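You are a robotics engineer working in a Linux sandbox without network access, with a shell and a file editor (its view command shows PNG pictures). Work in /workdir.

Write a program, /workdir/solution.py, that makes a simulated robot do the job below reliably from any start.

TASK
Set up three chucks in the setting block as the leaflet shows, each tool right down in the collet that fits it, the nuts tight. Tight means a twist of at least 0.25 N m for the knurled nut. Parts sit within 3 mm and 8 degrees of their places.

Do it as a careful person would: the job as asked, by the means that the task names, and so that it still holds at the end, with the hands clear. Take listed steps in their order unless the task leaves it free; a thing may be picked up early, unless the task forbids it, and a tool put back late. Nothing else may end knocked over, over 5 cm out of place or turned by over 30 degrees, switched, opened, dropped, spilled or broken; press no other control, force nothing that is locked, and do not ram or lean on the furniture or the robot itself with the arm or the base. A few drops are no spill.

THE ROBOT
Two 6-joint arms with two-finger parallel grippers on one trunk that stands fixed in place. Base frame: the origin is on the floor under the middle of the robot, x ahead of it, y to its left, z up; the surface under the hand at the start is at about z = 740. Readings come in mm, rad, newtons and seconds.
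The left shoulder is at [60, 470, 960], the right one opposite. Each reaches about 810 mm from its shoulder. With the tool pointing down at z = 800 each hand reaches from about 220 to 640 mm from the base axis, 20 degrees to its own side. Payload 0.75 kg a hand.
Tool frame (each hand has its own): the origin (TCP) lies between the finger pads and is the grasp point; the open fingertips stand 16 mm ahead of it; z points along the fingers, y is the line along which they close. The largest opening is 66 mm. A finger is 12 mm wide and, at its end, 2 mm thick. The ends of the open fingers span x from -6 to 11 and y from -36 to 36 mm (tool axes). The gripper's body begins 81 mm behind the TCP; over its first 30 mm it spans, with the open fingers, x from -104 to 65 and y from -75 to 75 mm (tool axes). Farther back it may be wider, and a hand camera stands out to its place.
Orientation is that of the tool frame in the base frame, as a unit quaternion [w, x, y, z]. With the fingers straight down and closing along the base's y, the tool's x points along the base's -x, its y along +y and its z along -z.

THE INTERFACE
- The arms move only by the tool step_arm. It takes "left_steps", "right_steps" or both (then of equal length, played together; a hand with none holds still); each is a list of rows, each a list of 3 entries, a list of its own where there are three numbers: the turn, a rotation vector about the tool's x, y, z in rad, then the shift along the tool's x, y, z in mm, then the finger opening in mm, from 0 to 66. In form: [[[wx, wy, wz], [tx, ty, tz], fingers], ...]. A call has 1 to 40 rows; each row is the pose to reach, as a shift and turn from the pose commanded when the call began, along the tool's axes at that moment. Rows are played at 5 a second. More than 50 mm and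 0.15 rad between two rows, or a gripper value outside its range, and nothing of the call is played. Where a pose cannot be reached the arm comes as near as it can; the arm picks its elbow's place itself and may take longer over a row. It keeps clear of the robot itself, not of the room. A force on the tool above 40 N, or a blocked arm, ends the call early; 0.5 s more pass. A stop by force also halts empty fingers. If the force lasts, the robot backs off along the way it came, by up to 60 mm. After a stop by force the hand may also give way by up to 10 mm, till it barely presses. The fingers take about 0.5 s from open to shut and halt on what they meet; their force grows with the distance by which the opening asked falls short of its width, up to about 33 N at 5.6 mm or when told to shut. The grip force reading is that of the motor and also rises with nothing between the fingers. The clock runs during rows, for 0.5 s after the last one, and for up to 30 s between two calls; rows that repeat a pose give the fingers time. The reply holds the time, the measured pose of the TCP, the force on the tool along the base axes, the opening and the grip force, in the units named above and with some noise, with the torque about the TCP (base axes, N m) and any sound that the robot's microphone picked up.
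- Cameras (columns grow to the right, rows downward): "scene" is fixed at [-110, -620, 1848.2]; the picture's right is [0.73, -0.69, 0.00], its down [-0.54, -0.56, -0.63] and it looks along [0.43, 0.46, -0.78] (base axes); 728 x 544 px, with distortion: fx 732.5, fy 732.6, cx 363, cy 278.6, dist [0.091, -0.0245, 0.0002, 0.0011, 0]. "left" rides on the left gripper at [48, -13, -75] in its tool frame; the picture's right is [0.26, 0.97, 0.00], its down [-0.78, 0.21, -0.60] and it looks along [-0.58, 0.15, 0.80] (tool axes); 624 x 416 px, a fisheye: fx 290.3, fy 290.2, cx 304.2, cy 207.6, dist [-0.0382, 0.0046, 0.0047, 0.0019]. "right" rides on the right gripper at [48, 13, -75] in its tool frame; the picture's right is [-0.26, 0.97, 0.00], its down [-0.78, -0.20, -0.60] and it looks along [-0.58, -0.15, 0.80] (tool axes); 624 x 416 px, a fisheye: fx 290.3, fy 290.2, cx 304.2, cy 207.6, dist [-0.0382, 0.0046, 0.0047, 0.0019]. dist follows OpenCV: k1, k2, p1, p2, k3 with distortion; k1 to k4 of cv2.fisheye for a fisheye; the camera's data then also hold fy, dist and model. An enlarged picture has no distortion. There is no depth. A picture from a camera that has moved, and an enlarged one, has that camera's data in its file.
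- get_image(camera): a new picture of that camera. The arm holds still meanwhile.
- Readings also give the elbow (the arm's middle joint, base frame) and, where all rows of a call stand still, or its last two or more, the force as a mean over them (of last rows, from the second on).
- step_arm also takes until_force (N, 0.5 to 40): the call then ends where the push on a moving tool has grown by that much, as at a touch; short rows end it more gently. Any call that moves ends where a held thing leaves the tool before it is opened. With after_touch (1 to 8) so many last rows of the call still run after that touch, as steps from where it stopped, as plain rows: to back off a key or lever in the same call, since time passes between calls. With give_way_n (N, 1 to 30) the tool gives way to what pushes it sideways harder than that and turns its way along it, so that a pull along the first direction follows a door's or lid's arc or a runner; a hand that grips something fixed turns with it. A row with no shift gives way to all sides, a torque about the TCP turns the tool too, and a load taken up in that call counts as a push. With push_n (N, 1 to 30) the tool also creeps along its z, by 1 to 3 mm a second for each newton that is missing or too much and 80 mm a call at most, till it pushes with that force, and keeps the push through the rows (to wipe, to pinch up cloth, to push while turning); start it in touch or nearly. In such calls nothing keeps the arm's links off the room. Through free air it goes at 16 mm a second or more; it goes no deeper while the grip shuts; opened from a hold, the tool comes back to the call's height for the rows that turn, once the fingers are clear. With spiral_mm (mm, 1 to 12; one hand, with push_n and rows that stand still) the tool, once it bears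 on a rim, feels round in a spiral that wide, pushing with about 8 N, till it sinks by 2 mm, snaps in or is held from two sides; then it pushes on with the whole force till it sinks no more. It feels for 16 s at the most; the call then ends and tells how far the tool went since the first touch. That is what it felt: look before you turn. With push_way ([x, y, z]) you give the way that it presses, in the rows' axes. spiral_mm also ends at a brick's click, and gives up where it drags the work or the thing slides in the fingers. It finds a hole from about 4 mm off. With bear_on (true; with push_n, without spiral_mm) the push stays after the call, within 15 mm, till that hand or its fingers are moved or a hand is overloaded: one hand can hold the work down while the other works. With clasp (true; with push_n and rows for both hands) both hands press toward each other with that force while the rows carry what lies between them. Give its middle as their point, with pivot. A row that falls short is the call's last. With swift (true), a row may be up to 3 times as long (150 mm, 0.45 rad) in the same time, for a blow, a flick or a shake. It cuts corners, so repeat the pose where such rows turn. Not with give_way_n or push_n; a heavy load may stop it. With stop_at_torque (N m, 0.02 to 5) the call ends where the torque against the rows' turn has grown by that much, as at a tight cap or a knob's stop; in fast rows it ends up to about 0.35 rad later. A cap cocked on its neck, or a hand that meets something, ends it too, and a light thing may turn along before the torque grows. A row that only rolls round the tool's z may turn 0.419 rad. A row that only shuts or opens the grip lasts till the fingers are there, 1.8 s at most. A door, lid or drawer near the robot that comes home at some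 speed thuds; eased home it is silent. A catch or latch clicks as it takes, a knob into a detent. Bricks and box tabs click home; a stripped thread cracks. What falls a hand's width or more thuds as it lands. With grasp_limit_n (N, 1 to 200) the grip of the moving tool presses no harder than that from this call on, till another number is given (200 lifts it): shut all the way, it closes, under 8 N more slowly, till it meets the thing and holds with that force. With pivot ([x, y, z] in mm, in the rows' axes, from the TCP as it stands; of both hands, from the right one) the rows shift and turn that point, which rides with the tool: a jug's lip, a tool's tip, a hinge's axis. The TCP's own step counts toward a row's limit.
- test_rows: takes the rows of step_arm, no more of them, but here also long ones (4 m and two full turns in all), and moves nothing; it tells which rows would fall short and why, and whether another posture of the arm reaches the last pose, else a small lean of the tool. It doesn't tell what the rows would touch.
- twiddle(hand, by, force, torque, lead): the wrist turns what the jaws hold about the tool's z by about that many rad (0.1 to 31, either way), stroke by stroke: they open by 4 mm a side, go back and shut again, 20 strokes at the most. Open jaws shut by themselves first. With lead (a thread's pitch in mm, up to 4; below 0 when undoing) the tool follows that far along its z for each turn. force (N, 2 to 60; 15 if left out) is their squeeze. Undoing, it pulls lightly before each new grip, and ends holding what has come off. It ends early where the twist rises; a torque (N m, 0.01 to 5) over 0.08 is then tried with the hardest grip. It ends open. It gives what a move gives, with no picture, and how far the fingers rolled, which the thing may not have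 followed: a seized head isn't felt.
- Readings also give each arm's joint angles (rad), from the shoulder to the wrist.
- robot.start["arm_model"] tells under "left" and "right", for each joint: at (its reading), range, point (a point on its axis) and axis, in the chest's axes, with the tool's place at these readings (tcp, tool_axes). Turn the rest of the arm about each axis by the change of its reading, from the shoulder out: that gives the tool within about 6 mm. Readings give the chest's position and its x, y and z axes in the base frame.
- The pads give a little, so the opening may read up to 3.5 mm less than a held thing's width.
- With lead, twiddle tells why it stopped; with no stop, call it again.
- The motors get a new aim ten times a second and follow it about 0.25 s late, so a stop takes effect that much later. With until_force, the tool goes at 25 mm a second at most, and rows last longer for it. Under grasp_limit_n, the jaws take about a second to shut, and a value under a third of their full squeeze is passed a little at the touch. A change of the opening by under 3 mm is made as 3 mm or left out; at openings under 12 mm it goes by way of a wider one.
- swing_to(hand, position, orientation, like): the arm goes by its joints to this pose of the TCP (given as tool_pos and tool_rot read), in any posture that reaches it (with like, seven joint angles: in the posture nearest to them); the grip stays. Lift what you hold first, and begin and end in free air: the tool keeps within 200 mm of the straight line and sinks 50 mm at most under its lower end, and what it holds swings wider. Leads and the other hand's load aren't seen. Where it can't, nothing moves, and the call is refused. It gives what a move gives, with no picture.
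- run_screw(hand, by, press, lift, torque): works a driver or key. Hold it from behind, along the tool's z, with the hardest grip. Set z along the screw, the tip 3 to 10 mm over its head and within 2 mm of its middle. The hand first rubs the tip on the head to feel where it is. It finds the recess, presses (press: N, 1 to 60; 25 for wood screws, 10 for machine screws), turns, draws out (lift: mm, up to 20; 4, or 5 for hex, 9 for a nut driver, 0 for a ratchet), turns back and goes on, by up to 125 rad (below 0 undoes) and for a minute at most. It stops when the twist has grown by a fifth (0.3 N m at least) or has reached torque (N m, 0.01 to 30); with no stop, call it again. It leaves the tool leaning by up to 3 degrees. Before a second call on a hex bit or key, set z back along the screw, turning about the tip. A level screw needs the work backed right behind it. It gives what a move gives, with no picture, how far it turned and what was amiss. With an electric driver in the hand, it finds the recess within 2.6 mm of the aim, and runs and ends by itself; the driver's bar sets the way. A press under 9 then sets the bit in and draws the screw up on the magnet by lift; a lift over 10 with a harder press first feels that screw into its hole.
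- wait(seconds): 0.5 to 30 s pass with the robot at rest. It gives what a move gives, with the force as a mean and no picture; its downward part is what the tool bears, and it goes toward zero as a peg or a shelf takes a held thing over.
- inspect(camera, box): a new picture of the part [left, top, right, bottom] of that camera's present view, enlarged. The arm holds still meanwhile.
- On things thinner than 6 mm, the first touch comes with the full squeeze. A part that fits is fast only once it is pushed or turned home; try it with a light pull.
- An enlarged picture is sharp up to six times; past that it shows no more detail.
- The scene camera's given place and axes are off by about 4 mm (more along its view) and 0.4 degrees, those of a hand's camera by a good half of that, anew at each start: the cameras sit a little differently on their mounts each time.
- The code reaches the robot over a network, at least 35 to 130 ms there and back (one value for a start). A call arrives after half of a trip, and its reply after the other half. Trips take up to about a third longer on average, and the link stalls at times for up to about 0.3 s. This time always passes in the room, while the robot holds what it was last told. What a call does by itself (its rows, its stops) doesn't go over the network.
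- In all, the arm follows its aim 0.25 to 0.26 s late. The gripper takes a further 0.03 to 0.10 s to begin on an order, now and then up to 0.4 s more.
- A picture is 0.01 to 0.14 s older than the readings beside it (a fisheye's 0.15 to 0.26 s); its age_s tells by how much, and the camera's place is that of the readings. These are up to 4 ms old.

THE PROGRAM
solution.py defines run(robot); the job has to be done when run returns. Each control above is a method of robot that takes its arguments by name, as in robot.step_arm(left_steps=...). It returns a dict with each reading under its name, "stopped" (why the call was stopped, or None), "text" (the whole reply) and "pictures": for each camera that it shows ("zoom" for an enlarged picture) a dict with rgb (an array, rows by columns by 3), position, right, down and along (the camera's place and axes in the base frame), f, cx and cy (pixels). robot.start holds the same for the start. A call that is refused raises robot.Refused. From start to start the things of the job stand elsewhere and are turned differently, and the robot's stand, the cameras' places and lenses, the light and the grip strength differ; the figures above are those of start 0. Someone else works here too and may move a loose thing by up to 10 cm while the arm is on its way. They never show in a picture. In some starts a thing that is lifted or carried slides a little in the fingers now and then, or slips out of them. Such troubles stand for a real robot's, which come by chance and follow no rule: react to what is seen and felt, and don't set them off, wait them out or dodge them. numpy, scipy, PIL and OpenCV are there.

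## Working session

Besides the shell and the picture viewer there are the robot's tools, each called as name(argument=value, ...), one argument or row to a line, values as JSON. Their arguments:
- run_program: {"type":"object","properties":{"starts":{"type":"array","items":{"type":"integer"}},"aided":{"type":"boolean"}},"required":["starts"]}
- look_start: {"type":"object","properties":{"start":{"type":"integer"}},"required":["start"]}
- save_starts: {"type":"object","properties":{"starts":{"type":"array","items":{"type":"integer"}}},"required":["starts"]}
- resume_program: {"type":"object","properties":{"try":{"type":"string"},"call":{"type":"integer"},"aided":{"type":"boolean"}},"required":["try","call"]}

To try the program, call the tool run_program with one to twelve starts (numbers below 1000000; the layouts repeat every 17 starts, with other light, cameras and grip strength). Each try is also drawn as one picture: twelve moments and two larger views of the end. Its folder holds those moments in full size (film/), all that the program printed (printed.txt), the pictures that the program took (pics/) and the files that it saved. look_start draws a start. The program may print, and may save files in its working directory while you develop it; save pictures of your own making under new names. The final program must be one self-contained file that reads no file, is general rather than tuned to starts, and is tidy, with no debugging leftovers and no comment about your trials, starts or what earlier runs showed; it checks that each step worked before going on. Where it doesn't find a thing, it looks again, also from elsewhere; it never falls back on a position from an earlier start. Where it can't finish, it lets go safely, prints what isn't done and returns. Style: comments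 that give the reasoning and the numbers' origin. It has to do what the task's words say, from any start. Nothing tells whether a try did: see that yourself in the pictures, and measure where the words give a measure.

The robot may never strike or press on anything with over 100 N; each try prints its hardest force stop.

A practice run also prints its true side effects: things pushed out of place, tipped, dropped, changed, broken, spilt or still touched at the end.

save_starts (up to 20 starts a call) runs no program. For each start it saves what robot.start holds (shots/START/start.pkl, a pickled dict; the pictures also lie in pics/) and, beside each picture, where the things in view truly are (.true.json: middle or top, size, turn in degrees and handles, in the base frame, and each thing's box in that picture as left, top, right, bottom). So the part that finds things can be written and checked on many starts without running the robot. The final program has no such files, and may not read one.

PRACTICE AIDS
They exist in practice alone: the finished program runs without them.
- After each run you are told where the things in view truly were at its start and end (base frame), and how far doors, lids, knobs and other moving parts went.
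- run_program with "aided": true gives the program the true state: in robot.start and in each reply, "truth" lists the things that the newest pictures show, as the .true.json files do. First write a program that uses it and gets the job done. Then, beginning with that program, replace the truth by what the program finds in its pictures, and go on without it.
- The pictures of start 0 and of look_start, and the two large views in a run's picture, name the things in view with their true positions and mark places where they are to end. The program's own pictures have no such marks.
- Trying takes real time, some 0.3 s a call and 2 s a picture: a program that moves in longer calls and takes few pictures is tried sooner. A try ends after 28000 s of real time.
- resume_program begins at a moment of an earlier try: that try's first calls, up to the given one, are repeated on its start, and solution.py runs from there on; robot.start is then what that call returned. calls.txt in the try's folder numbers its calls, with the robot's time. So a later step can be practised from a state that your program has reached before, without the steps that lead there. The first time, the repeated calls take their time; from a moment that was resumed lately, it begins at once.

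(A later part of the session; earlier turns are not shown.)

View /workdir/runs/050_start309/film.png

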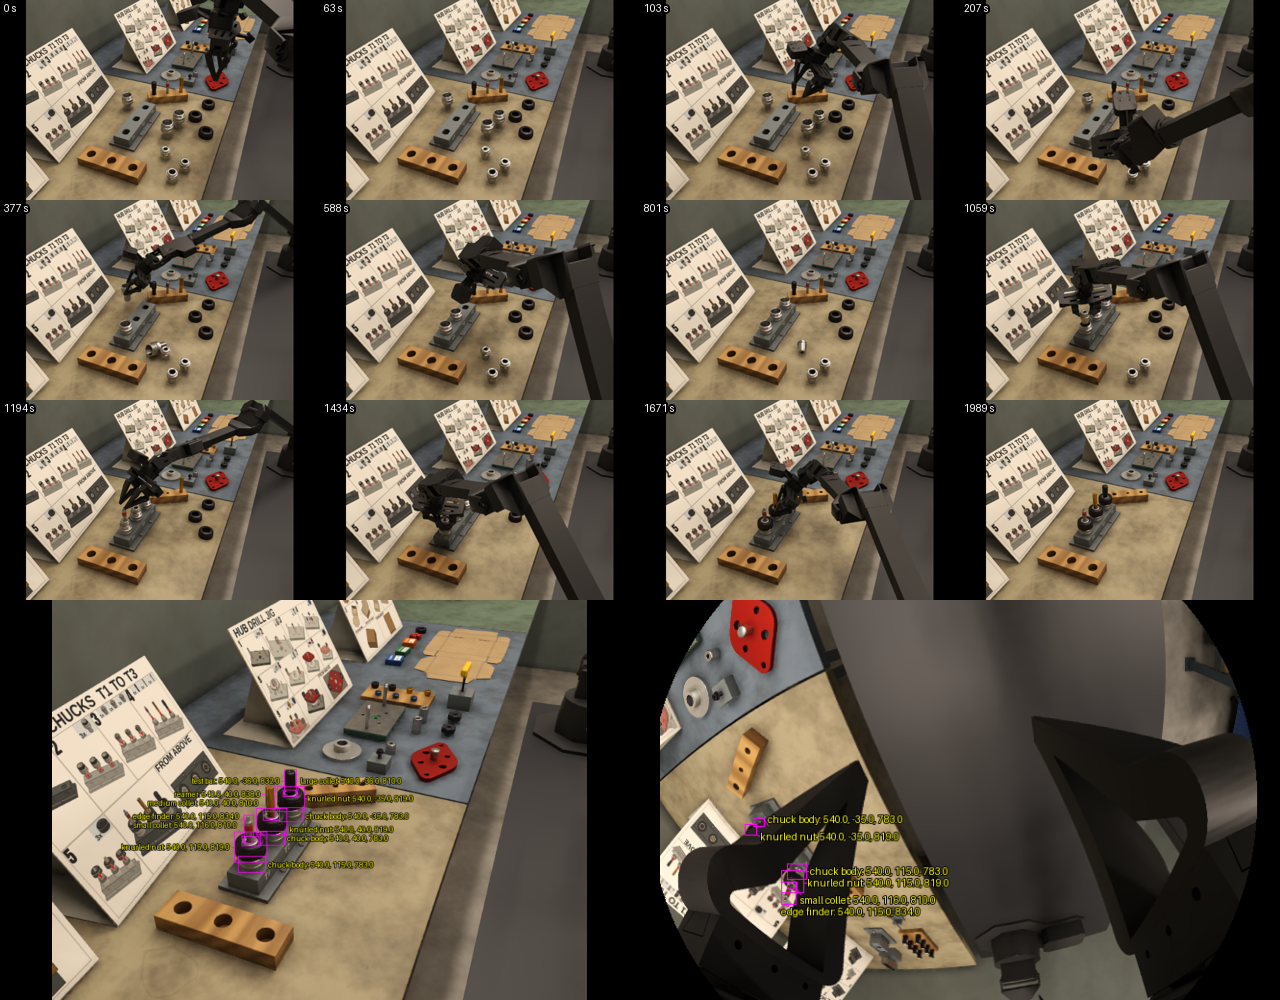

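```bash
cd /workdir && cp solution.py /tmp/solution_run050.py && sed -n 60,432p solution.py
```

```text
    R[..., i, i] = R[..., j, j] = np.cos(angle)
    R[..., j, i] = np.sin(angle)
    R[..., i, j] = -np.sin(angle)
    return R


def turn(vector):
    return cv2.Rodrigues(np.array(vector, float))[0]


def turn_of(R):
    return Rotation.from_matrix(R).as_rotvec()


def frame(R=np.eye(3), p=(0, 0, 0)):
    R, p = np.asarray(R, float), np.asarray(p, float)
    T = np.zeros(np.broadcast_shapes(R.shape[:-2], p.shape[:-1]) + (4, 4))
    T[..., :3, :3], T[..., :3, 3], T[..., 3, 3] = R, p, 1
    return T


def inverse(T):
    back = np.swapaxes(T[..., :3, :3], -1, -2)
    return frame(back, -(back @ T[..., :3, 3:])[..., 0])


def apply(T, points):
    return np.asarray(points, float) @ T[:3, :3].T + T[:3, 3]


def shifted(T, by):
    return frame(T[..., :3, :3], T[..., :3, 3] + by)


def motion(x, about):
    """The rigid motion that turns by x[3:6] about a point and shifts by x[:3]."""
    R = turn(x[3:6])
    return frame(R, about + x[:3] - R @ about)


def standing(x, y, z=TABLE, yaw=0.0):
    return frame(spin(2, yaw), (x, y, z))


def yaw_of(T):
    return np.arctan2(T[1, 0], T[0, 0])


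def lean_of(T):
    return np.arccos(np.clip(T[2, 2], -1, 1))


def turned_like(T, other):
    """The pose T, turned about its own z to be as like another as may be."""
    return T @ frame(spin(2, yaw_of(inverse(T) @ other)))


def hand_axes(heading, tilt):
    """Fingers raised by tilt from straight down toward heading; they close level."""
    return spin(2, heading) @ spin(1, -np.asarray(tilt)) @ np.diag([-1.0, 1.0, -1.0])


# -------------------------------------------------------------------- shapes
# Sizes were read off enlarged pictures of the parts. An edge is handled as a
# short run of 5 points; shapes give the edges that an eye would see of them.

def straight_edges(a, b, step):
    a, b = np.array(a, float), np.array(b, float)
    n = max(1, int(round(length(b - a) / step)))
    return (a + (np.arange(5 * n)[:, None] + 0.5) / (5 * n) * (b - a)).reshape(n, 5, 3)


def round_edges(radius, z, n, first=0.0, last=2 * np.pi):
    a = first + (last - first) * (np.arange(5 * n) + 0.5) / (5 * n)
    return np.stack([radius * np.cos(a), radius * np.sin(a), z + 0 * a], -1).reshape(n, 5, 3)


def flatted_edges(radius, flat, z):
    """The outline of a round shank with two flats across x."""
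    a = np.arccos(flat / radius)
    half = 0.9 * radius * np.sin(a)
    side = np.concatenate([straight_edges((flat, -half, z), (flat, half, z), half / 2),
                           round_edges(radius, z, 8, a + 0.04, np.pi - a - 0.04)])
    return np.concatenate([side, side * [-1, -1, 1]])


def outermost(rim, eye):
    """The two points of a level rim that an eye sees farthest to either side."""
    sight = rim[:, :2] - eye[:2]
    across = (sight[:, 0] * eye[1] - sight[:, 1] * eye[0]) / length(sight)
    return list(rim[[across.argmin(), across.argmax()]])


def box_distance(P, low, high):
    d = np.maximum(np.array(low) - P, P - np.array(high))
    return length(np.maximum(d, 0)) + np.minimum(d.max(-1), 0)


class Shape:
    """What the shapes have in common.

    yaws: turns about its axis at which to seek it. yaw_doubt: how far a fit may turn it on.
    """

    weight, yaws, yaw_doubt = 0.0, (0.0,), 0.0
    NEAR = 600.0          # only a camera nearer than this makes out a reamer's teeth


class Lathe(Shape):
    """A turned part: its foot is at z = 0 and its axis is z.

    profile: the closed section (radius, z). rings: (radius, z) of edges that show.
    flanks: (radius, z, radius, z) of cones whose outlines show.
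    domes: (radius, z of the centre, own radius) of rounded upper shoulders; with an
    own radius below 0, of a bore's rounded mouth.
    lean: of its axis when it lies on the bench, as follows from the profile.
    """

    GRAIN = 4

    def __init__(self, name, weight, lean, profile, rings, flanks, domes=()):
        self.name, self.weight = name, weight
        self.rings, self.flanks, self.domes = rings, flanks, domes
        self.profile = np.array(profile, float)
        self.radius, self.height = self.profile.max(0)
        lowest = (self.profile @ [-np.sin(lean), np.cos(lean)]).min()
        self.lying = frame(spin(1, lean), (-self.height / 2 * np.sin(lean), 0, -lowest))
        size = (int((self.height + 8) * self.GRAIN), int((self.radius + 4) * self.GRAIN))
        solid = np.zeros(size, np.uint8)
        corners = np.round((self.profile + [0, 4]) * self.GRAIN * 16).astype(np.int32)
        cv2.fillPoly(solid, [corners], 1, shift=4)
        self.field = (cv2.distanceTransform(1 - solid, cv2.DIST_L2, 5)
                      - cv2.distanceTransform(solid, cv2.DIST_L2, 5)) / self.GRAIN
        circles = [circle for r0, z0, r1, z1 in flanks
                   for circle in np.linspace((r0, z0), (r1, z1), 2 + int(abs(z1 - z0) / 8))]
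        top_rim = max(corner for corner in profile if corner[1] > self.height - 1)
        self.points = np.concatenate([round_edges(r, z, 3).reshape(-1, 3) for r, z in circles + [top_rim]])

    def distance(self, P):
        row, column = (P[..., 2] + 4) * self.GRAIN, np.hypot(P[..., 0], P[..., 1]) * self.GRAIN
        i = np.clip(row, 0, self.field.shape[0] - 1)
        j = np.minimum(column, self.field.shape[1] - 1)
        beyond = np.hypot(row - i, column - j) / self.GRAIN
        return self.field[np.rint(i).astype(int), np.rint(j).astype(int)] + beyond

    def edges(self, eye):
        found = [round_edges(r, z, int(10 + r * 0.7)) for r, z in self.rings]
        away, bearing = np.hypot(eye[0], eye[1]), np.arctan2(eye[1], eye[0])
        for r0, z0, r1, z1 in self.flanks:
            cosine = (r0 + (r1 - r0) / (z1 - z0) * (eye[2] - z0)) / (away + 1e-9)
            if abs(cosine) < 0.97:
                for a in bearing + np.arccos(cosine) * np.array([-1, 1]):
                    c, s = np.cos(a), np.sin(a)
                    found.append(straight_edges((r0 * c, r0 * s, z0), (r1 * c, r1 * s, z1), 4))
        for r, z, size in self.domes:
            core = round_edges(r, z, int(14 + r))
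            outward = unit(core * [1, 1, 0]) * np.sign(size)
            slope = np.arctan(((core - eye) * outward).sum(-1) / (eye[2] - z + 1e-9))[..., None]
            # Where a mouth faces the eye, its edge is where the dark of the bore begins.
            slope = np.maximum(slope, 0) if size < 0 else slope
            found.append((core + abs(size) * (np.cos(slope) * outward + np.sin(slope) * UP))[slope[:, 2, 0] > -0.1])
        return np.concatenate(found)


class Body(Lathe):
    """The chuck body: a turned part whose shank has two flats."""

    SHANK, FLAT, SHANK_LENGTH = 12.5, 10.4, 32.0
    yaw_doubt = 0.03

    def __init__(self):
        super().__init__(
            "chuck body", 2.9, 74 * DEG,
            [(0, 0), (11.7, 0), (12.5, 0.8), (12.5, 32), (21, 32), (21, 40), (19, 42), (21, 44),
             (21, 52), (18.8, 52), (18.8, 66), (15.7, 66), (12, 38), (0, 38)],
            [(21, 32.1), (21, 40), (21, 44), (21, 51.6), (18.8, 65.4), (15.7, 65.2)],
            [(21, 33, 21, 39), (21, 45, 21, 51), (18.8, 53, 18.8, 65)])
        shank = [flatted_edges(self.SHANK, self.FLAT, z)[:, 2] for z in (0, 8, 16, 24)]
        self.points = np.concatenate([self.points] + shank)

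    def distance(self, P):
        cut = np.minimum(np.abs(P[..., 0]) - self.FLAT, self.SHANK_LENGTH - P[..., 2])
        return np.maximum(super().distance(P), cut)

    def edges(self, eye):
        foot = flatted_edges(self.SHANK, self.FLAT, 1.1)
        rim = round_edges(self.SHANK, 0, 36).reshape(-1, 3)
        rim[:, 0] = rim[:, 0].clip(-self.FLAT, self.FLAT)
        # The corners of the flats tell the yaw best.
        corners = np.array([self.FLAT, np.sqrt(self.SHANK ** 2 - self.FLAT ** 2), 0]) * [[1, 1, 1], [1, -1, 1]]
        feet = outermost(rim, eye)
        feet += [c for c in np.vstack([corners, -corners]) if min(length(c - f) for f in feet[:2]) > 1]
        outline = [straight_edges(f + 2 * UP, f + 30 * UP, 4) for f in feet]
        return np.concatenate([super().edges(eye), foot] + outline)


class Reamer(Lathe):
    """Its upper 40 mm have six teeth, which only a hand camera can make out."""

    TOOTH = [(-38.4, 4.65), (-14, 5.2), (0, 6.9), (12.5, 6.9)]       # its corners: degrees, radius
    yaws, yaw_doubt = np.arange(0, 60, 10) * DEG, 0.08

    def __init__(self):
        super().__init__(
            "reamer", 0.9, 89.5 * DEG, [(0, 0), (5.7, 0), (6.5, 0.8), (6.5, 56), (7, 57), (7, 96), (0, 96)],
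            [(6.4, 0.6), (6, 95.8)], [(6.5, 2, 6.5, 55), (6.7, 58, 6.7, 95)])
        self.star = np.array([spin(2, (a + 60 * k) * DEG) @ (r, 0, 0) for k in range(6) for a, r in self.TOOTH])

    def edges(self, eye):
        plain = super().edges(eye)
        if length(eye) > self.NEAR:
            return plain
        top = self.star + 95.8 * UP
        teeth = [straight_edges(a, b, 3) for a, b in zip(top, np.roll(top, -1, 0))]
        flanks = [straight_edges(f + 58 * UP, f + 95 * UP, 4) for f in outermost(self.star * 7 / 6.9, eye)]
        return np.concatenate([plain[plain[:, 2, 2] < 56], round_edges(6.4, 55.8, 14)] + teeth + flanks)


class Slab(Shape):
    """A block with its foot at z = 0, its long side along y and a row of round holes."""

    def __init__(self, name, width, span, height, holes=()):
        self.name, self.height, self.holes = name, height, holes
        self.half = np.array([width, span]) / 2
        self.radius = length(self.half)
        self.points = np.concatenate([self.outline(z)[:, 2] for z in (0, height)])

    def distance(self, P):
        return box_distance(P, np.r_[-self.half, 0], np.r_[self.half, self.height])

    def outline(self, z):
        corners = np.c_[self.half * [[-1, -1], [1, -1], [1, 1], [-1, 1]], [z] * 4]
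        return np.concatenate([straight_edges(a + (b - a) * 0.02, b - (b - a) * 0.02, length(b - a) ** 0.6 / 2)
                               for a, b in zip(corners, np.roll(corners, -1, 0))])

    def edges(self, eye):
        return np.concatenate([self.outline(self.height)]
                              + [round_edges(r, self.height, 14) + [0, y, 0] for y, r in self.holes])


class SettingBlock(Slab):
    """The bolted block: three flatted sockets, T1 at +y, on a flange."""

    SOCKETS = (75.0, 0.0, -75.0)
    RADIUS, FLAT, CHAMFER = 12.7, 10.6, 0.5

    def __init__(self):
        super().__init__("setting block", 56, 216, 40)

    def distance(self, P):
        y = P[..., 1] - np.clip(np.rint(P[..., 1] / 75), -1, 1) * 75
        socket = np.minimum(self.RADIUS - np.hypot(P[..., 0], y), self.FLAT - np.abs(P[..., 0]))
        # The flange is 8 thick; its bolts' heads stand 5 more above it.
        return np.minimum(np.maximum(super().distance(P), socket),
                          np.maximum(box_distance(P, (-46, -112, 0), (46, 112, 13)), socket))

    def edges(self, eye):
        found = [self.outline(self.height)]
        for y in self.SOCKETS:
            inner = flatted_edges(self.RADIUS, self.FLAT, self.height - self.CHAMFER) + [0, y, 0]
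            outer = flatted_edges(self.RADIUS + self.CHAMFER, self.FLAT + self.CHAMFER, self.height) + [0, y, 0]
            # Where the chamfer faces the eye, the dark of the hole begins at its inner edge.
            normal = np.cross(outer[:, 2] - inner[:, 2], inner[:, -1] - inner[:, 0])
            faces = (normal * (eye - inner[:, 2])).sum(1) > 0
            found.append(np.where(faces[:, None, None], inner, outer))
        return np.concatenate(found)


class Collet(Lathe):
    def __init__(self, name, bore):
        super().__init__(
            name, 1.1, 81 * DEG,
            [(bore, 0), (11.5, 0), (15.3, 26), (14, 27), (16, 29.5), (16, 34), (12.5, 34),
             (12.5, 38.5), (11, 40), (bore + 1, 40), (bore, 39)],
            [(11.5, 0.4), (15.4, 25.7), (16, 29.3), (16, 33.5)],
            [(11.7, 1, 15.2, 25), (16, 30, 16, 33)], [(10.6, 37.8, 2), (bore + 1, 39, -1)])
        self.bore = bore

    def edges(self, eye):
        """From below, the bore's other mouth shows too."""
        return np.concatenate([super().edges(eye)] + [round_edges(self.bore, 0, 12)] * int(eye[2] < 0))


BODY = Body()
COLLETS = [Collet("small collet", 5), Collet("medium collet", 6.5), Collet("large collet", 8)]
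TOOLS = [
    Lathe("edge finder", 0.5, 88.5 * DEG,
          [(0, 0), (4.2, 0), (5, 0.8), (5, 57), (6.5, 58), (6.5, 78), (3, 78), (3, 88), (0, 88)],
          [(4.9, 0.6), (6.5, 62.2), (6.5, 72.2), (6.4, 77.8), (2.9, 87.8)],
          [(5, 2, 5, 56), (6.5, 59, 6.5, 77), (3, 79, 3, 87)]),
    Reamer(),
    Lathe("test bar", 1.5, 88 * DEG,
          [(0, 0), (7.2, 0), (8, 0.8), (8, 57), (10, 58), (10, 82), (8, 84), (0, 84)],
          [(7.8, 0.6)], [(7.9, 2, 7.9, 56), (9.85, 59, 9.85, 80)], [(7.05, 81, 2.8)])]
NUT = Lathe("knurled nut", 1.4, 90 * DEG,
            [(19.3, 0), (25, 0), (25, 18), (24, 18), (23.5, 21), (21, 23.5), (14.5, 24), (14.2, 20), (19.3, 18)],
            [(24.6, 0.3), (14.4, 23.7)], [(24.8, 1, 24.8, 17)], [(19.4, 19.2, 4.6)])
BLOCK = SettingBlock()
TOOL_BLOCK = Slab("tool block", 48, 160, 34)
CHUCK_BLOCK = Slab("chuck block", 60, 200, 30, [(-70, 13.5), (0, 13.5), (70, 13.5)])


class Thing:
    """A shape at a pose. While it is held, in_hand is its pose in the tool frame and home
    where it was taken from. A lost thing may be anywhere.

    bore: a collet's, as measured. flats: the scores so far for each further turn of a body.
    """

    def __init__(self, shape, pose):
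        self.shape, self.pose = shape, pose
        self.in_hand = self.home = self.bore = None
        self.yaw_known = self.lost = False
        self.flats = 0.0

    @property
    def middle(self):
        return apply(self.pose, (0, 0, self.shape.height / 2))

    @property
    def points(self):
        return apply(self.pose, self.shape.points)

    @property
    def upright(self):
        return lean_of(self.pose) < 30 * DEG

    def distance(self, P):
        return self.shape.distance((P - self.pose[:3, 3]) @ self.pose[:3, :3])


class Gripper:
    """The hand's shape at an opening, in the tool frame (measured on pictures of it)."""

    # A finger along z: its span in x, and its thickness outward from the pad.
    FINGER_Z = [-72, -62, -47, -32, 0, 16]
    FINGER = [[-22, -25, -28, -22, -8, -3], [22, 27, 33, 23, 13, 9], [25, 25, 25, 24, 9, 2.5]]
    # Rails, motor, wrist, a second camera's case, the hand camera with its stalk.
    BOXES = [((-22, -75, -100), (22, 75, -72)), ((-25, -22, -135), (25, 22, -100)),
             ((-32, -32, -235), (32, 32, -135)), ((-110, -25, -140), (-22, 25, -95)),
             ((22, -24, -95), (67, 24, -69))]
    height, radius = 0.0, 250.0

    def __init__(self, opening):
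        self.opening = opening

    def distance(self, P):
        """Roughly, and of the fingers alone: enough to tell what they hide."""
        low, high, thick = (np.interp(P[..., 2], self.FINGER_Z, v) for v in self.FINGER)
        out = np.abs(P[..., 1]) - self.opening / 2
        # Behind the tips, the inner faces draw back from each other.
        inner = 1.5 + 0.08 * (16 - P[..., 2])
        return np.maximum.reduce([low - P[..., 0], P[..., 0] - high, inner - out, out - thick, P[..., 2] - 16]) - 1.2

    def finger_points(self):
        found = []
        for z in np.r_[16:-10:-4.0, -12:-73:-7.5]:
            low, high, thick = (np.interp(z, self.FINGER_Z, v) for v in self.FINGER)
            for x in np.linspace(low, high, 3 + int((high - low) / 12)):
                found += [(x, side * (self.opening / 2 + y), z) for y in (0, thick) for side in (-1, 1)]
        return np.array(found)

    @classmethod
    def case_points(cls):
        found = []
        for low, high in cls.BOXES:
            axes = [np.linspace(a, b, 2 + int((b - a) / 11)) for a, b in zip(low, high)]
            grid = np.stack(np.meshgrid(*axes), -1).reshape(-1, 3)
            found.append(grid[box_distance(grid, low, high) > -0.1])
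        return np.concatenate(found)


# ----------------------------------------------------------------------- arm
```

run_program(
  starts=[312,313,314,315,316,317,318,319,320,321,322,323],
)

```text
start 312: the program ran to its end; ended at 948 s after 359 calls; force stops 0; side effects: none; picture: runs/051_start312/film.png
truly, at the start (base frame, mm): chuck body middle [392.0, 222.0, 773.0], turned -91.0 degrees; small collet middle [315.0, -17.0, 760.0], turned -91.0 degrees; edge finder middle [532.0, -220.0, 790.0], turned -92.0 degrees; chuck body middle [620.0, -104.0, 773.0], turned -65.0 degrees; medium collet middle [329.0, 128.0, 760.0], turned 47.0 degrees; reamer middle [477.0, -218.0, 794.0], turned -92.0 degrees; chuck body middle [631.0, 70.0, 760.0], turned 26.0 degrees; large collet middle [486.0, 62.0, 760.0], turned -178.0 degrees; test bar middle [587.0, -222.0, 788.0], turned -92.0 degrees; knurled nut middle [383.0, -84.0, 752.0], turned 25.0 degrees; knurled nut middle [360.0, -210.0, 752.0], turned 176.0 degrees; knurled nut middle [360.0, -304.0, 752.0], turned -7.0 degrees; tool block middle [532.0, -220.0, 757.0], turned -92.0 degrees; locking pin middle [400.0, 316.0, 764.0], turned -90.0 degrees; pin rest middle [400.0, 305.0, 752.0], turned -90.0 degrees; chuck block middle [549.0, 166.0, 755.0], turned -91.0 degrees
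truly, at the end (base frame, mm): chuck body middle [540.0, 15.0, 783.0], turned -91.0 degrees; small collet middle [315.0, -17.0, 760.0], turned -91.0 degrees; edge finder middle [532.0, -220.0, 790.0], turned -92.0 degrees; chuck body middle [540.0, -60.0, 783.0], turned -90.0 degrees; medium collet middle [329.0, 128.0, 760.0], turned 47.0 degrees; reamer middle [477.0, -218.0, 794.0], turned -92.0 degrees; chuck body middle [662.0, 68.0, 760.0], turned 10.0 degrees; large collet middle [486.0, 62.0, 760.0], turned -178.0 degrees; test bar middle [587.0, -222.0, 788.0], turned -92.0 degrees; knurled nut middle [383.0, -84.0, 752.0], turned 25.0 degrees; knurled nut middle [360.0, -210.0, 752.0], turned 176.0 degrees; knurled nut middle [360.0, -304.0, 752.0], turned -7.0 degrees; bush plate middle [350.0, -495.0, 759.0], turned -90.0 degrees
T2: the chuck body slipped out of the fingers
T2: no hand can take the chuck body where it is
T3: no hand can take the chuck body where it is
T3: no hand can take the chuck body where it is
T3: no hand can take the chuck body where it is
T3: no hand can take the chuck body where it is
Giving up: there is no room for a hand at the chuck body
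Not done - T1: small collet, edge finder, knurled nut, tightening; T2: medium collet, reamer, knurled nut, tightening; T3: chuck body, large collet, test bar, knurled nut, tightening

start 313: the program ran to its end; ended at 1379 s after 740 calls; force stops 0; side effects: none; picture: runs/051_start313/film.png
truly, at the start (base frame, mm): chuck body middle [448.0, -21.0, 773.0], turned 3.0 degrees; small collet middle [326.0, 134.0, 760.0], turned -164.0 degrees; edge finder middle [535.0, -253.0, 790.0], turned -113.0 degrees; chuck body middle [482.0, 218.0, 773.0], turned 121.0 degrees; medium collet middle [316.0, 206.0, 760.0], turned 160.0 degrees; reamer middle [484.0, -231.0, 794.0], turned -113.0 degrees; chuck body middle [629.0, 179.0, 773.0], turned -19.0 degrees; large collet middle [365.0, -8.0, 760.0], turned -128.0 degrees; test bar middle [585.0, -275.0, 788.0], turned -113.0 degrees; knurled nut middle [374.0, -109.0, 752.0], turned 2.0 degrees; knurled nut middle [322.0, -179.0, 752.0], turned -179.0 degrees; knurled nut middle [398.0, -233.0, 752.0], turned -72.0 degrees; locking pin middle [400.0, 316.0, 764.0], turned -90.0 degrees; pin rest middle [400.0, 305.0, 752.0], turned -90.0 degrees; letter h type middle [413.0, 431.0, 767.0], turned -90.0 degrees; letter t type middle [367.0, 431.0, 767.0], turned -90.0 degrees
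truly, at the end (base frame, mm): chuck body middle [540.0, -135.0, 783.0], turned -90.0 degrees; small collet middle [540.0, 15.0, 810.0], turned -73.0 degrees; edge finder middle [540.0, 15.0, 834.0], turned -155.0 degrees; chuck body middle [540.0, 15.0, 783.0], turned 90.0 degrees; medium collet middle [540.0, -59.0, 810.0], turned 49.0 degrees; reamer middle [540.0, -59.0, 838.0], turned -7.0 degrees; chuck body middle [540.0, -60.0, 783.0], turned -93.0 degrees; large collet middle [540.0, -136.0, 810.0], turned 114.0 degrees; test bar middle [541.0, -136.0, 832.0], turned -164.0 degrees; knurled nut middle [540.0, 15.0, 819.0], turned -9.0 degrees; knurled nut middle [540.0, -60.0, 819.0], turned 149.0 degrees; knurled nut middle [540.0, -135.0, 819.0], turned 157.0 degrees; bush plate middle [350.0, -495.0, 759.0], turned -90.0 degrees
All three chucks are set up and tight.

start 314: the program ran to its end; ended at 1480 s after 824 calls; force stops 0; side effects: none; picture: runs/051_start314/film.png
truly, at the start (base frame, mm): chuck body middle [464.0, -141.0, 773.0], turned 165.0 degrees; small collet middle [342.0, 56.0, 760.0], turned 155.0 degrees; edge finder middle [541.0, -230.0, 790.0], turned -72.0 degrees; chuck body middle [625.0, -56.0, 773.0], turned -88.0 degrees; medium collet middle [308.0, 236.0, 760.0], turned -130.0 degrees; reamer middle [488.0, -247.0, 794.0], turned -72.0 degrees; chuck body middle [337.0, 140.0, 773.0], turned -126.0 degrees; large collet middle [372.0, -82.0, 760.0], turned -18.0 degrees; test bar middle [593.0, -213.0, 788.0], turned -72.0 degrees; knurled nut middle [432.0, 7.0, 752.0], turned -151.0 degrees; knurled nut middle [356.0, -161.0, 752.0], turned 147.0 degrees; knurled nut middle [383.0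, -300.0, 752.0], turned 146.0 degrees; locking pin middle [400.0, 316.0, 764.0], turned -90.0 degrees; pin rest middle [400.0, 305.0, 752.0], turned -90.0 degrees; chuck block middle [525.0, 132.0, 755.0], turned -90.0 degrees; letter t type middle [367.0, 431.0, 767.0], turned -90.0 degrees
truly, at the end (base frame, mm): chuck body middle [540.0, -135.0, 783.0], turned 89.0 degrees; small collet middle [539.0, 16.0, 810.0], turned -140.0 degrees; edge finder middle [539.0, 16.0, 834.0], turned -118.0 degrees; chuck body middle [540.0, -60.0, 783.0], turned -91.0 degrees; medium collet middle [540.0, -59.0, 810.0], turned 118.0 degrees; reamer middle [540.0, -59.0, 838.0], turned 13.0 degrees; chuck body middle [540.0, 15.0, 783.0], turned -90.0 degrees; large collet middle [540.0, -135.0, 810.0], turned -22.0 degrees; test bar middle [540.0, -135.0, 832.0], turned -65.0 degrees; knurled nut middle [540.0, 15.0, 819.0], turned 3.0 degrees; knurled nut middle [540.0, -60.0, 819.0], turned 128.0 degrees; knurled nut middle [540.0, -135.0, 819.0], turned 73.0 degrees
T2: the reamer slipped out of the fingers
T1: the knurled nut slipped out of the fingers
All three chucks are set up and tight.

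start 315: the program ran to its end; ended at 1215 s after 682 calls; force stops 0; side effects: none; picture: runs/051_start315/film.png
truly, at the start (base frame, mm): chuck body middle [619.0, -102.0, 773.0], turned -42.0 degrees; small collet middle [315.0, -22.0, 760.0], turned 74.0 degrees; edge finder middle [559.0, -365.0, 790.0], turned -67.0 degrees; chuck body middle [416.0, -204.0, 773.0], turned -122.0 degrees; medium collet middle [347.0, 64.0, 760.0], turned -51.0 degrees; reamer middle [508.0, -386.0, 794.0], turned -67.0 degrees; chuck body middle [452.0, 102.0, 773.0], turned 172.0 degrees; large collet middle [414.0, -114.0, 760.0], turned -110.0 degrees; test bar middle [609.0, -344.0, 788.0], turned -67.0 degrees; knurled nut middle [336.0, -142.0, 752.0], turned 132.0 degrees; knurled nut middle [399.0, -348.0, 752.0], turned 108.0 degrees; knurled nut middle [324.0, -398.0, 752.0], turned -87.0 degrees; tool block middle [559.0, -365.0, 757.0], turned -67.0 degrees; locator screw middle [458.0, -525.0, 767.0], turned -90.0 degrees; screw block middle [458.0, -525.0, 754.0], turned -90.0 degrees; locking pin middle [400.0, 216.0, 764.0], turned -90.0 degrees
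truly, at the end (base frame, mm): chuck body middle [540.0, -160.0, 783.0], turned -91.0 degrees; small collet middle [540.0, -86.0, 810.0], turned 85.0 degrees; edge finder middle [539.0, -86.0, 834.0], turned 49.0 degrees; chuck body middle [540.0, -235.0, 783.0], turned 89.0 degrees; medium collet middle [539.0, -161.0, 810.0], turned -59.0 degrees; reamer middle [539.0, -161.0, 838.0], turned -139.0 degrees; chuck body middle [540.0, -85.0, 783.0], turned 87.0 degrees; large collet middle [540.0, -235.0, 810.0], turned 78.0 degrees; test bar middle [540.0, -235.0, 832.0], turned -167.0 degrees; knurled nut middle [540.0, -85.0, 819.0], turned 120.0 degrees; knurled nut middle [540.0, -160.0, 819.0], turned 50.0 degrees; knurled nut middle [540.0, -235.0, 819.0], turned 6.0 degrees
All three chucks are set up and tight.

start 316: the program ran to its end; ended at 1273 s after 736 calls; force stops 0; side effects: none; picture: runs/051_start316/film.png
truly, at the start (base frame, mm): chuck body middle [307.0, -179.0, 773.0], turned 116.0 degrees; small collet middle [325.0, -111.0, 760.0], turned 130.0 degrees; edge finder middle [532.0, -352.0, 790.0], turned -80.0 degrees; chuck body middle [446.0, -31.0, 773.0], turned 175.0 degrees; medium collet middle [427.0, 100.0, 760.0], turned -159.0 degrees; reamer middle [478.0, -361.0, 794.0], turned -80.0 degrees; chuck body middle [588.0, 140.0, 773.0], turned 113.0 degrees; large collet middle [441.0, -85.0, 760.0], turned -172.0 degrees; test bar middle [586.0, -343.0, 788.0], turned -80.0 degrees; knurled nut middle [436.0, -155.0, 752.0], turned -116.0 degrees; knurled nut middle [441.0, -255.0, 752.0], turned -25.0 degrees; knurled nut middle [341.0, -283.0, 752.0], turned -91.0 degrees; locking pin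 middle [400.0, 216.0, 764.0], turned -90.0 degrees; pin rest middle [400.0, 205.0, 752.0], turned -90.0 degrees; letter t type middle [367.0, 331.0, 767.0], turned -90.0 degrees; letter h type middle [413.0, 331.0, 767.0], turned -90.0 degrees
truly, at the end (base frame, mm): chuck body middle [540.0, -235.0, 783.0], turned 88.0 degrees; small collet middle [540.0, -85.0, 810.0], turned -1.0 degrees; edge finder middle [540.0, -85.0, 834.0], turned -143.0 degrees; chuck body middle [540.0, -159.0, 783.0], turned 89.0 degrees; medium collet middle [541.0, -159.0, 810.0], turned -150.0 degrees; reamer middle [541.0, -159.0, 838.0], turned -162.0 degrees; chuck body middle [540.0, -85.0, 783.0], turned 86.0 degrees; large collet middle [540.0, -234.0, 810.0], turned -177.0 degrees; test bar middle [540.0, -234.0, 832.0], turned -158.0 degrees; knurled nut middle [540.0, -85.0, 819.0], turned -137.0 degrees; knurled nut middle [540.0, -159.0, 819.0], turned 44.0 degrees; knurled nut middle [540.0, -235.0, 819.0], turned 101.0 degrees
All three chucks are set up and tight.

start 317: the program ran to its end; ended at 1295 s after 750 calls; force stops 0; side effects: none; picture: runs/051_start317/film.png
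truly, at the start (base frame, mm): chuck body middle [479.0, -259.0, 773.0], turned 53.0 degrees; small collet middle [295.0, -70.0, 760.0], turned -122.0 degrees; edge finder middle [540.0, -355.0, 790.0], turned -104.0 degrees; chuck body middle [555.0, -29.0, 773.0], turned 114.0 degrees; medium collet middle [324.0, 9.0, 760.0], turned 91.0 degrees; reamer middle [487.0, -342.0, 794.0], turned -104.0 degrees; chuck body middle [504.0, 116.0, 773.0], turned -99.0 degrees; large collet middle [362.0, -64.0, 760.0], turned 158.0 degrees; test bar middle [594.0, -368.0, 788.0], turned -104.0 degrees; knurled nut middle [468.0, -135.0, 752.0], turned -114.0 degrees; knurled nut middle [321.0, -180.0, 752.0], turned 67.0 degrees; knurled nut middle [394.0, -259.0, 752.0], turned -78.0 degrees; locking pin middle [400.0, 216.0, 764.0], turned -90.0 degrees; pin rest middle [400.0, 205.0, 752.0], turned -90.0 degrees; chuck block middle [525.0, 32.0, 755.0], turned -90.0 degrees; tool block middle [540.0, -355.0, 757.0], turned -104.0 degrees
truly, at the end (base frame, mm): chuck body middle [540.0, -235.0, 783.0], turned 89.0 degrees; small collet middle [540.0, -85.0, 810.0], turned -33.0 degrees; edge finder middle [540.0, -85.0, 834.0], turned -156.0 degrees; chuck body middle [540.0, -160.0, 783.0], turned 88.0 degrees; medium collet middle [539.0, -160.0, 810.0], turned 85.0 degrees; reamer middle [539.0, -160.0, 838.0], turned 8.0 degrees; chuck body middle [540.0, -85.0, 783.0], turned -92.0 degrees; large collet middle [540.0, -235.0, 810.0], turned -24.0 degrees; test bar middle [540.0, -234.0, 832.0], turned -173.0 degrees; knurled nut middle [540.0, -85.0, 819.0], turned -129.0 degrees; knurled nut middle [540.0, -160.0, 819.0], turned -1.0 degrees; knurled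 nut middle [540.0, -235.0, 819.0], turned 111.0 degrees
T3: the large collet slipped out of the fingers
All three chucks are set up and tight.

start 318: the program ran to its end; ended at 1284 s after 715 calls; force stops 0; side effects: none; picture: runs/051_start318/film.png
truly, at the start (base frame, mm): chuck body middle [587.0, 28.0, 773.0], turned 111.0 degrees; small collet middle [419.0, 4.0, 760.0], turned -167.0 degrees; edge finder middle [533.0, -259.0, 790.0], turned -88.0 degrees; chuck body middle [340.0, 45.0, 773.0], turned 98.0 degrees; medium collet middle [423.0, 145.0, 760.0], turned -85.0 degrees; reamer middle [478.0, -260.0, 794.0], turned -88.0 degrees; chuck body middle [514.0, 212.0, 773.0], turned -89.0 degrees; large collet middle [312.0, -178.0, 760.0], turned 22.0 degrees; test bar middle [588.0, -257.0, 788.0], turned -88.0 degrees; knurled nut middle [387.0, -96.0, 752.0], turned 153.0 degrees; knurled nut middle [338.0, -263.0, 752.0], turned -115.0 degrees; knurled nut middle [381.0, -362.0, 752.0], turned -11.0 degrees; locking pin middle [400.0, 266.0, 764.0], turned -90.0 degrees; pin rest middle [400.0, 255.0, 752.0], turned -90.0 degrees; letter t type middle [367.0, 381.0, 767.0], turned -90.0 degrees; chuck block middle [551.0, 73.0, 755.0], turned -89.0 degrees
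truly, at the end (base frame, mm): chuck body middle [540.0, -185.0, 783.0], turned 88.0 degrees; small collet middle [539.0, -34.0, 810.0], turned 152.0 degrees; edge finder middle [539.0, -34.0, 834.0], turned -129.0 degrees; chuck body middle [540.0, -110.0, 783.0], turned 89.0 degrees; medium collet middle [540.0, -109.0, 810.0], turned -81.0 degrees; reamer middle [540.0, -109.0, 838.0], turned 179.0 degrees; chuck body middle [540.0, -34.0, 783.0], turned -90.0 degrees; large collet middle [540.0, -185.0, 810.0], turned 70.0 degrees; test bar middle [540.0, -185.0, 832.0], turned 180.0 degrees; knurled nut middle [540.0, -34.0, 819.0], turned 135.0 degrees; knurled nut middle [540.0, -110.0, 819.0], turned 125.0 degrees; knurled nut middle [540.0, -185.0, 819.0], turned -127.0 degrees
All three chucks are set up and tight.

start 319: the program ran to its end; ended at 1391 s after 788 calls; force stops 0; side effects: none; picture: runs/051_start319/film.png
truly, at the start (base frame, mm): chuck body middle [363.0, 193.0, 773.0], turned -77.0 degrees; small collet middle [525.0, 115.0, 760.0], turned -9.0 degrees; edge finder middle [538.0, -233.0, 790.0], turned -102.0 degrees; chuck body middle [570.0, 275.0, 773.0], turned 43.0 degrees; medium collet middle [315.0, 21.0, 760.0], turned 101.0 degrees; reamer middle [484.0, -221.0, 794.0], turned -102.0 degrees; chuck body middle [616.0, -40.0, 773.0], turned 153.0 degrees; large collet middle [393.0, 64.0, 760.0], turned 2.0 degrees; test bar middle [592.0, -244.0, 788.0], turned -102.0 degrees; knurled nut middle [395.0, -4.0, 752.0], turned -82.0 degrees; knurled nut middle [366.0, -98.0, 752.0], turned -113.0 degrees; knurled nut middle [374.0, -230.0, 752.0], turned 89.0 degrees; locking pin middle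 [400.0, 366.0, 764.0], turned -90.0 degrees; tool block middle [538.0, -233.0, 757.0], turned -102.0 degrees; pin rest middle [400.0, 355.0, 752.0], turned -90.0 degrees; chuck block middle [525.0, 182.0, 755.0], turned -90.0 degrees
truly, at the end (base frame, mm): chuck body middle [540.0, -10.0, 783.0], turned -91.0 degrees; small collet middle [540.0, 65.0, 810.0], turned 27.0 degrees; edge finder middle [540.0, 66.0, 834.0], turned -134.0 degrees; chuck body middle [540.0, 65.0, 783.0], turned 90.0 degrees; medium collet middle [540.0, -10.0, 810.0], turned 35.0 degrees; reamer middle [540.0, -10.0, 838.0], turned -35.0 degrees; chuck body middle [540.0, -85.0, 783.0], turned 89.0 degrees; large collet middle [540.0, -85.0, 810.0], turned -18.0 degrees; test bar middle [540.0, -85.0, 832.0], turned -46.0 degrees; knurled nut middle [540.0, 65.0, 819.0], turned -61.0 degrees; knurled nut middle [540.0, -10.0, 819.0], turned -146.0 degrees; knurled nut middle [540.0, -85.0, 819.0], turned 19.0 degrees
T1: the chuck body slipped out of the fingers
All three chucks are set up and tight.

start 320: the program ran to its end; ended at 1289 s after 687 calls; force stops 0; side effects: none; picture: runs/051_start320/film.png
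truly, at the start (base frame, mm): chuck body middle [399.0, -151.0, 773.0], turned -22.0 degrees; small collet middle [325.0, 38.0, 760.0], turned 98.0 degrees; edge finder middle [517.0, -300.0, 790.0], turned -77.0 degrees; chuck body middle [574.0, -121.0, 773.0], turned 156.0 degrees; medium collet middle [271.0, -34.0, 760.0], turned 104.0 degrees; reamer middle [463.0, -312.0, 794.0], turned -77.0 degrees; chuck body middle [571.0, 13.0, 773.0], turned 10.0 degrees; large collet middle [385.0, 8.0, 760.0], turned 157.0 degrees; test bar middle [571.0, -288.0, 788.0], turned -77.0 degrees; knurled nut middle [312.0, -104.0, 752.0], turned 9.0 degrees; knurled nut middle [277.0, -226.0, 752.0], turned -86.0 degrees; knurled nut middle [275.0, -340.0, 752.0], turned 151.0 degrees; chuck block middle [475.0, 82.0, 755.0], turned -90.0 degrees; locking pin middle [350.0, 266.0, 764.0], turned -90.0 degrees; pin rest middle [350.0, 255.0, 752.0], turned -90.0 degrees; tool block middle [517.0, -300.0, 757.0], turned -77.0 degrees
truly, at the end (base frame, mm): chuck body middle [490.0, -185.0, 783.0], turned 89.0 degrees; small collet middle [490.0, -34.0, 810.0], turned 35.0 degrees; edge finder middle [490.0, -34.0, 834.0], turned -129.0 degrees; chuck body middle [490.0, -110.0, 783.0], turned 90.0 degrees; medium collet middle [489.0, -110.0, 810.0], turned -48.0 degrees; reamer middle [489.0, -110.0, 838.0], turned 180.0 degrees; chuck body middle [490.0, -35.0, 783.0], turned 89.0 degrees; large collet middle [489.0, -185.0, 810.0], turned 153.0 degrees; test bar middle [489.0, -184.0, 832.0], turned -133.0 degrees; knurled nut middle [490.0, -35.0, 819.0], turned -3.0 degrees; knurled nut middle [490.0, -110.0, 819.0], turned 140.0 degrees; knurled nut middle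 [490.0, -185.0, 819.0], turned -34.0 degrees; locking pin middle [350.0, 266.0, 764.0], turned -90.0 degrees; letter t type middle [317.0, 381.0, 767.0], turned -90.0 degrees
All three chucks are set up and tight.

start 321: the program ran to its end; ended at 1210 s after 701 calls; force stops 0; side effects: none; picture: runs/051_start321/film.png
truly, at the start (base frame, mm): chuck body middle [495.0, 90.0, 773.0], turned -6.0 degrees; small collet middle [305.0, -51.0, 760.0], turned 9.0 degrees; edge finder middle [477.0, -366.0, 790.0], turned -79.0 degrees; chuck body middle [615.0, -89.0, 773.0], turned -55.0 degrees; medium collet middle [466.0, -79.0, 760.0], turned 111.0 degrees; reamer middle [423.0, -376.0, 794.0], turned -79.0 degrees; chuck body middle [384.0, -58.0, 773.0], turned 91.0 degrees; large collet middle [339.0, 16.0, 760.0], turned 154.0 degrees; test bar middle [531.0, -356.0, 788.0], turned -79.0 degrees; knurled nut middle [411.0, -144.0, 752.0], turned -98.0 degrees; knurled nut middle [450.0, -270.0, 752.0], turned -147.0 degrees; knurled nut middle [339.0, -320.0, 752.0], turned 149.0 degrees; locking pin middle [400.0, 216.0, 764.0], turned -90.0 degrees; pin rest middle [400.0, 205.0, 752.0], turned -90.0 degrees; letter t type middle [367.0, 331.0, 767.0], turned -90.0 degrees; chuck block middle [525.0, 32.0, 755.0], turned -90.0 degrees
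truly, at the end (base frame, mm): chuck body middle [540.0, -85.0, 783.0], turned -93.0 degrees; small collet middle [540.0, -84.0, 810.0], turned -50.0 degrees; edge finder middle [540.0, -84.0, 834.0], turned 53.0 degrees; chuck body middle [540.0, -234.0, 783.0], turned -92.0 degrees; medium collet middle [540.0, -160.0, 810.0], turned 111.0 degrees; reamer middle [540.0, -159.0, 838.0], turned 35.0 degrees; chuck body middle [540.0, -159.0, 783.0], turned 91.0 degrees; large collet middle [540.0, -234.0, 810.0], turned 147.0 degrees; test bar middle [540.0, -234.0, 832.0], turned -36.0 degrees; knurled nut middle [540.0, -85.0, 819.0], turned -117.0 degrees; knurled nut middle [540.0, -159.0, 819.0], turned -103.0 degrees; knurled nut middle [540.0, -234.0, 819.0], turned -141.0 degrees
All three chucks are set up and tight.

start 322: the program ran to its end; ended at 1363 s after 747 calls; force stops 0; side effects: none; picture: runs/051_start322/film.png
truly, at the start (base frame, mm): chuck body middle [603.0, 155.0, 773.0], turned 132.0 degrees; small collet middle [527.0, -112.0, 760.0], turned -76.0 degrees; edge finder middle [626.0, -324.0, 790.0], turned -89.0 degrees; chuck body middle [460.0, -104.0, 773.0], turned -85.0 degrees; medium collet middle [494.0, -11.0, 760.0], turned 45.0 degrees; reamer middle [571.0, -324.0, 794.0], turned -89.0 degrees; chuck body middle [460.0, 151.0, 773.0], turned 51.0 degrees; large collet middle [410.0, 14.0, 760.0], turned 3.0 degrees; test bar middle [681.0, -323.0, 788.0], turned -89.0 degrees; knurled nut middle [364.0, -60.0, 752.0], turned 140.0 degrees; knurled nut middle [388.0, -175.0, 752.0], turned -23.0 degrees; knurled nut middle [501.0, -249.0, 752.0], turned 126.0 degrees; locking pin middle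 [450.0, 266.0, 764.0], turned -90.0 degrees; pin rest middle [450.0, 255.0, 752.0], turned -90.0 degrees; letter t type middle [417.0, 381.0, 767.0], turned -90.0 degrees; letter h type middle [463.0, 381.0, 767.0], turned -90.0 degrees
truly, at the end (base frame, mm): chuck body middle [590.0, -35.0, 783.0], turned 87.0 degrees; small collet middle [591.0, -34.0, 810.0], turned -30.0 degrees; edge finder middle [591.0, -34.0, 834.0], turned -126.0 degrees; chuck body middle [590.0, -185.0, 783.0], turned -92.0 degrees; medium collet middle [590.0, -111.0, 810.0], turned 29.0 degrees; reamer middle [590.0, -111.0, 838.0], turned -10.0 degrees; chuck body middle [590.0, -110.0, 783.0], turned 86.0 degrees; large collet middle [591.0, -185.0, 810.0], turned -26.0 degrees; test bar middle [591.0, -185.0, 832.0], turned -102.0 degrees; knurled nut middle [590.0, -35.0, 819.0], turned -3.0 degrees; knurled nut middle [590.0, -110.0, 819.0], turned -145.0 degrees; knurled nut middle [590.0, -185.0, 819.0], turned 81.0 degrees
All three chucks are set up and tight.

start 323: the program ran to its end; ended at 1214 s after 699 calls; force stops 0; side effects: none; picture: runs/051_start323/film.png
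truly, at the start (base frame, mm): chuck body middle [366.0, -28.0, 773.0], turned 127.0 degrees; small collet middle [253.0, 116.0, 760.0], turned -25.0 degrees; edge finder middle [498.0, -332.0, 790.0], turned -99.0 degrees; chuck body middle [484.0, 56.0, 773.0], turned 146.0 degrees; medium collet middle [329.0, 114.0, 760.0], turned -135.0 degrees; reamer middle [444.0, -323.0, 794.0], turned -99.0 degrees; chuck body middle [404.0, -114.0, 773.0], turned 67.0 degrees; large collet middle [261.0, 13.0, 760.0], turned 49.0 degrees; test bar middle [553.0, -341.0, 788.0], turned -99.0 degrees; knurled nut middle [333.0, -125.0, 752.0], turned -95.0 degrees; knurled nut middle [336.0, -236.0, 752.0], turned 63.0 degrees; knurled nut middle [274.0, -337.0, 752.0], turned -81.0 degrees; locking pin middle [350.0, 266.0, 764.0], turned -90.0 degrees; chuck block middle [479.0, 100.0, 755.0], turned -83.0 degrees; pin rest middle [350.0, 255.0, 752.0], turned -90.0 degrees; letter t type middle [317.0, 381.0, 767.0], turned -90.0 degrees
truly, at the end (base frame, mm): chuck body middle [490.0, -110.0, 783.0], turned 87.0 degrees; small collet middle [489.0, -35.0, 810.0], turned -95.0 degrees; edge finder middle [489.0, -34.0, 834.0], turned -135.0 degrees; chuck body middle [490.0, -34.0, 783.0], turned 89.0 degrees; medium collet middle [490.0, -110.0, 810.0], turned -137.0 degrees; reamer middle [490.0, -110.0, 838.0], turned 174.0 degrees; chuck body middle [490.0, -185.0, 783.0], turned 88.0 degrees; large collet middle [490.0, -184.0, 810.0], turned 46.0 degrees; test bar middle [489.0, -184.0, 832.0], turned -110.0 degrees; knurled nut middle [490.0, -34.0, 819.0], turned -111.0 degrees; knurled nut middle [490.0, -110.0, 819.0], turned -4.0 degrees; knurled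 nut middle [490.0, -185.0, 819.0], turned 143.0 degrees; locking pin middle [350.0, 266.0, 764.0], turned -90.0 degrees; letter t type middle [317.0, 381.0, 767.0], turned -90.0 degrees; pin rest middle [350.0, 255.0, 752.0], turned -90.0 degrees
T3: the chuck body is not where it was
All three chucks are set up and tight.
```

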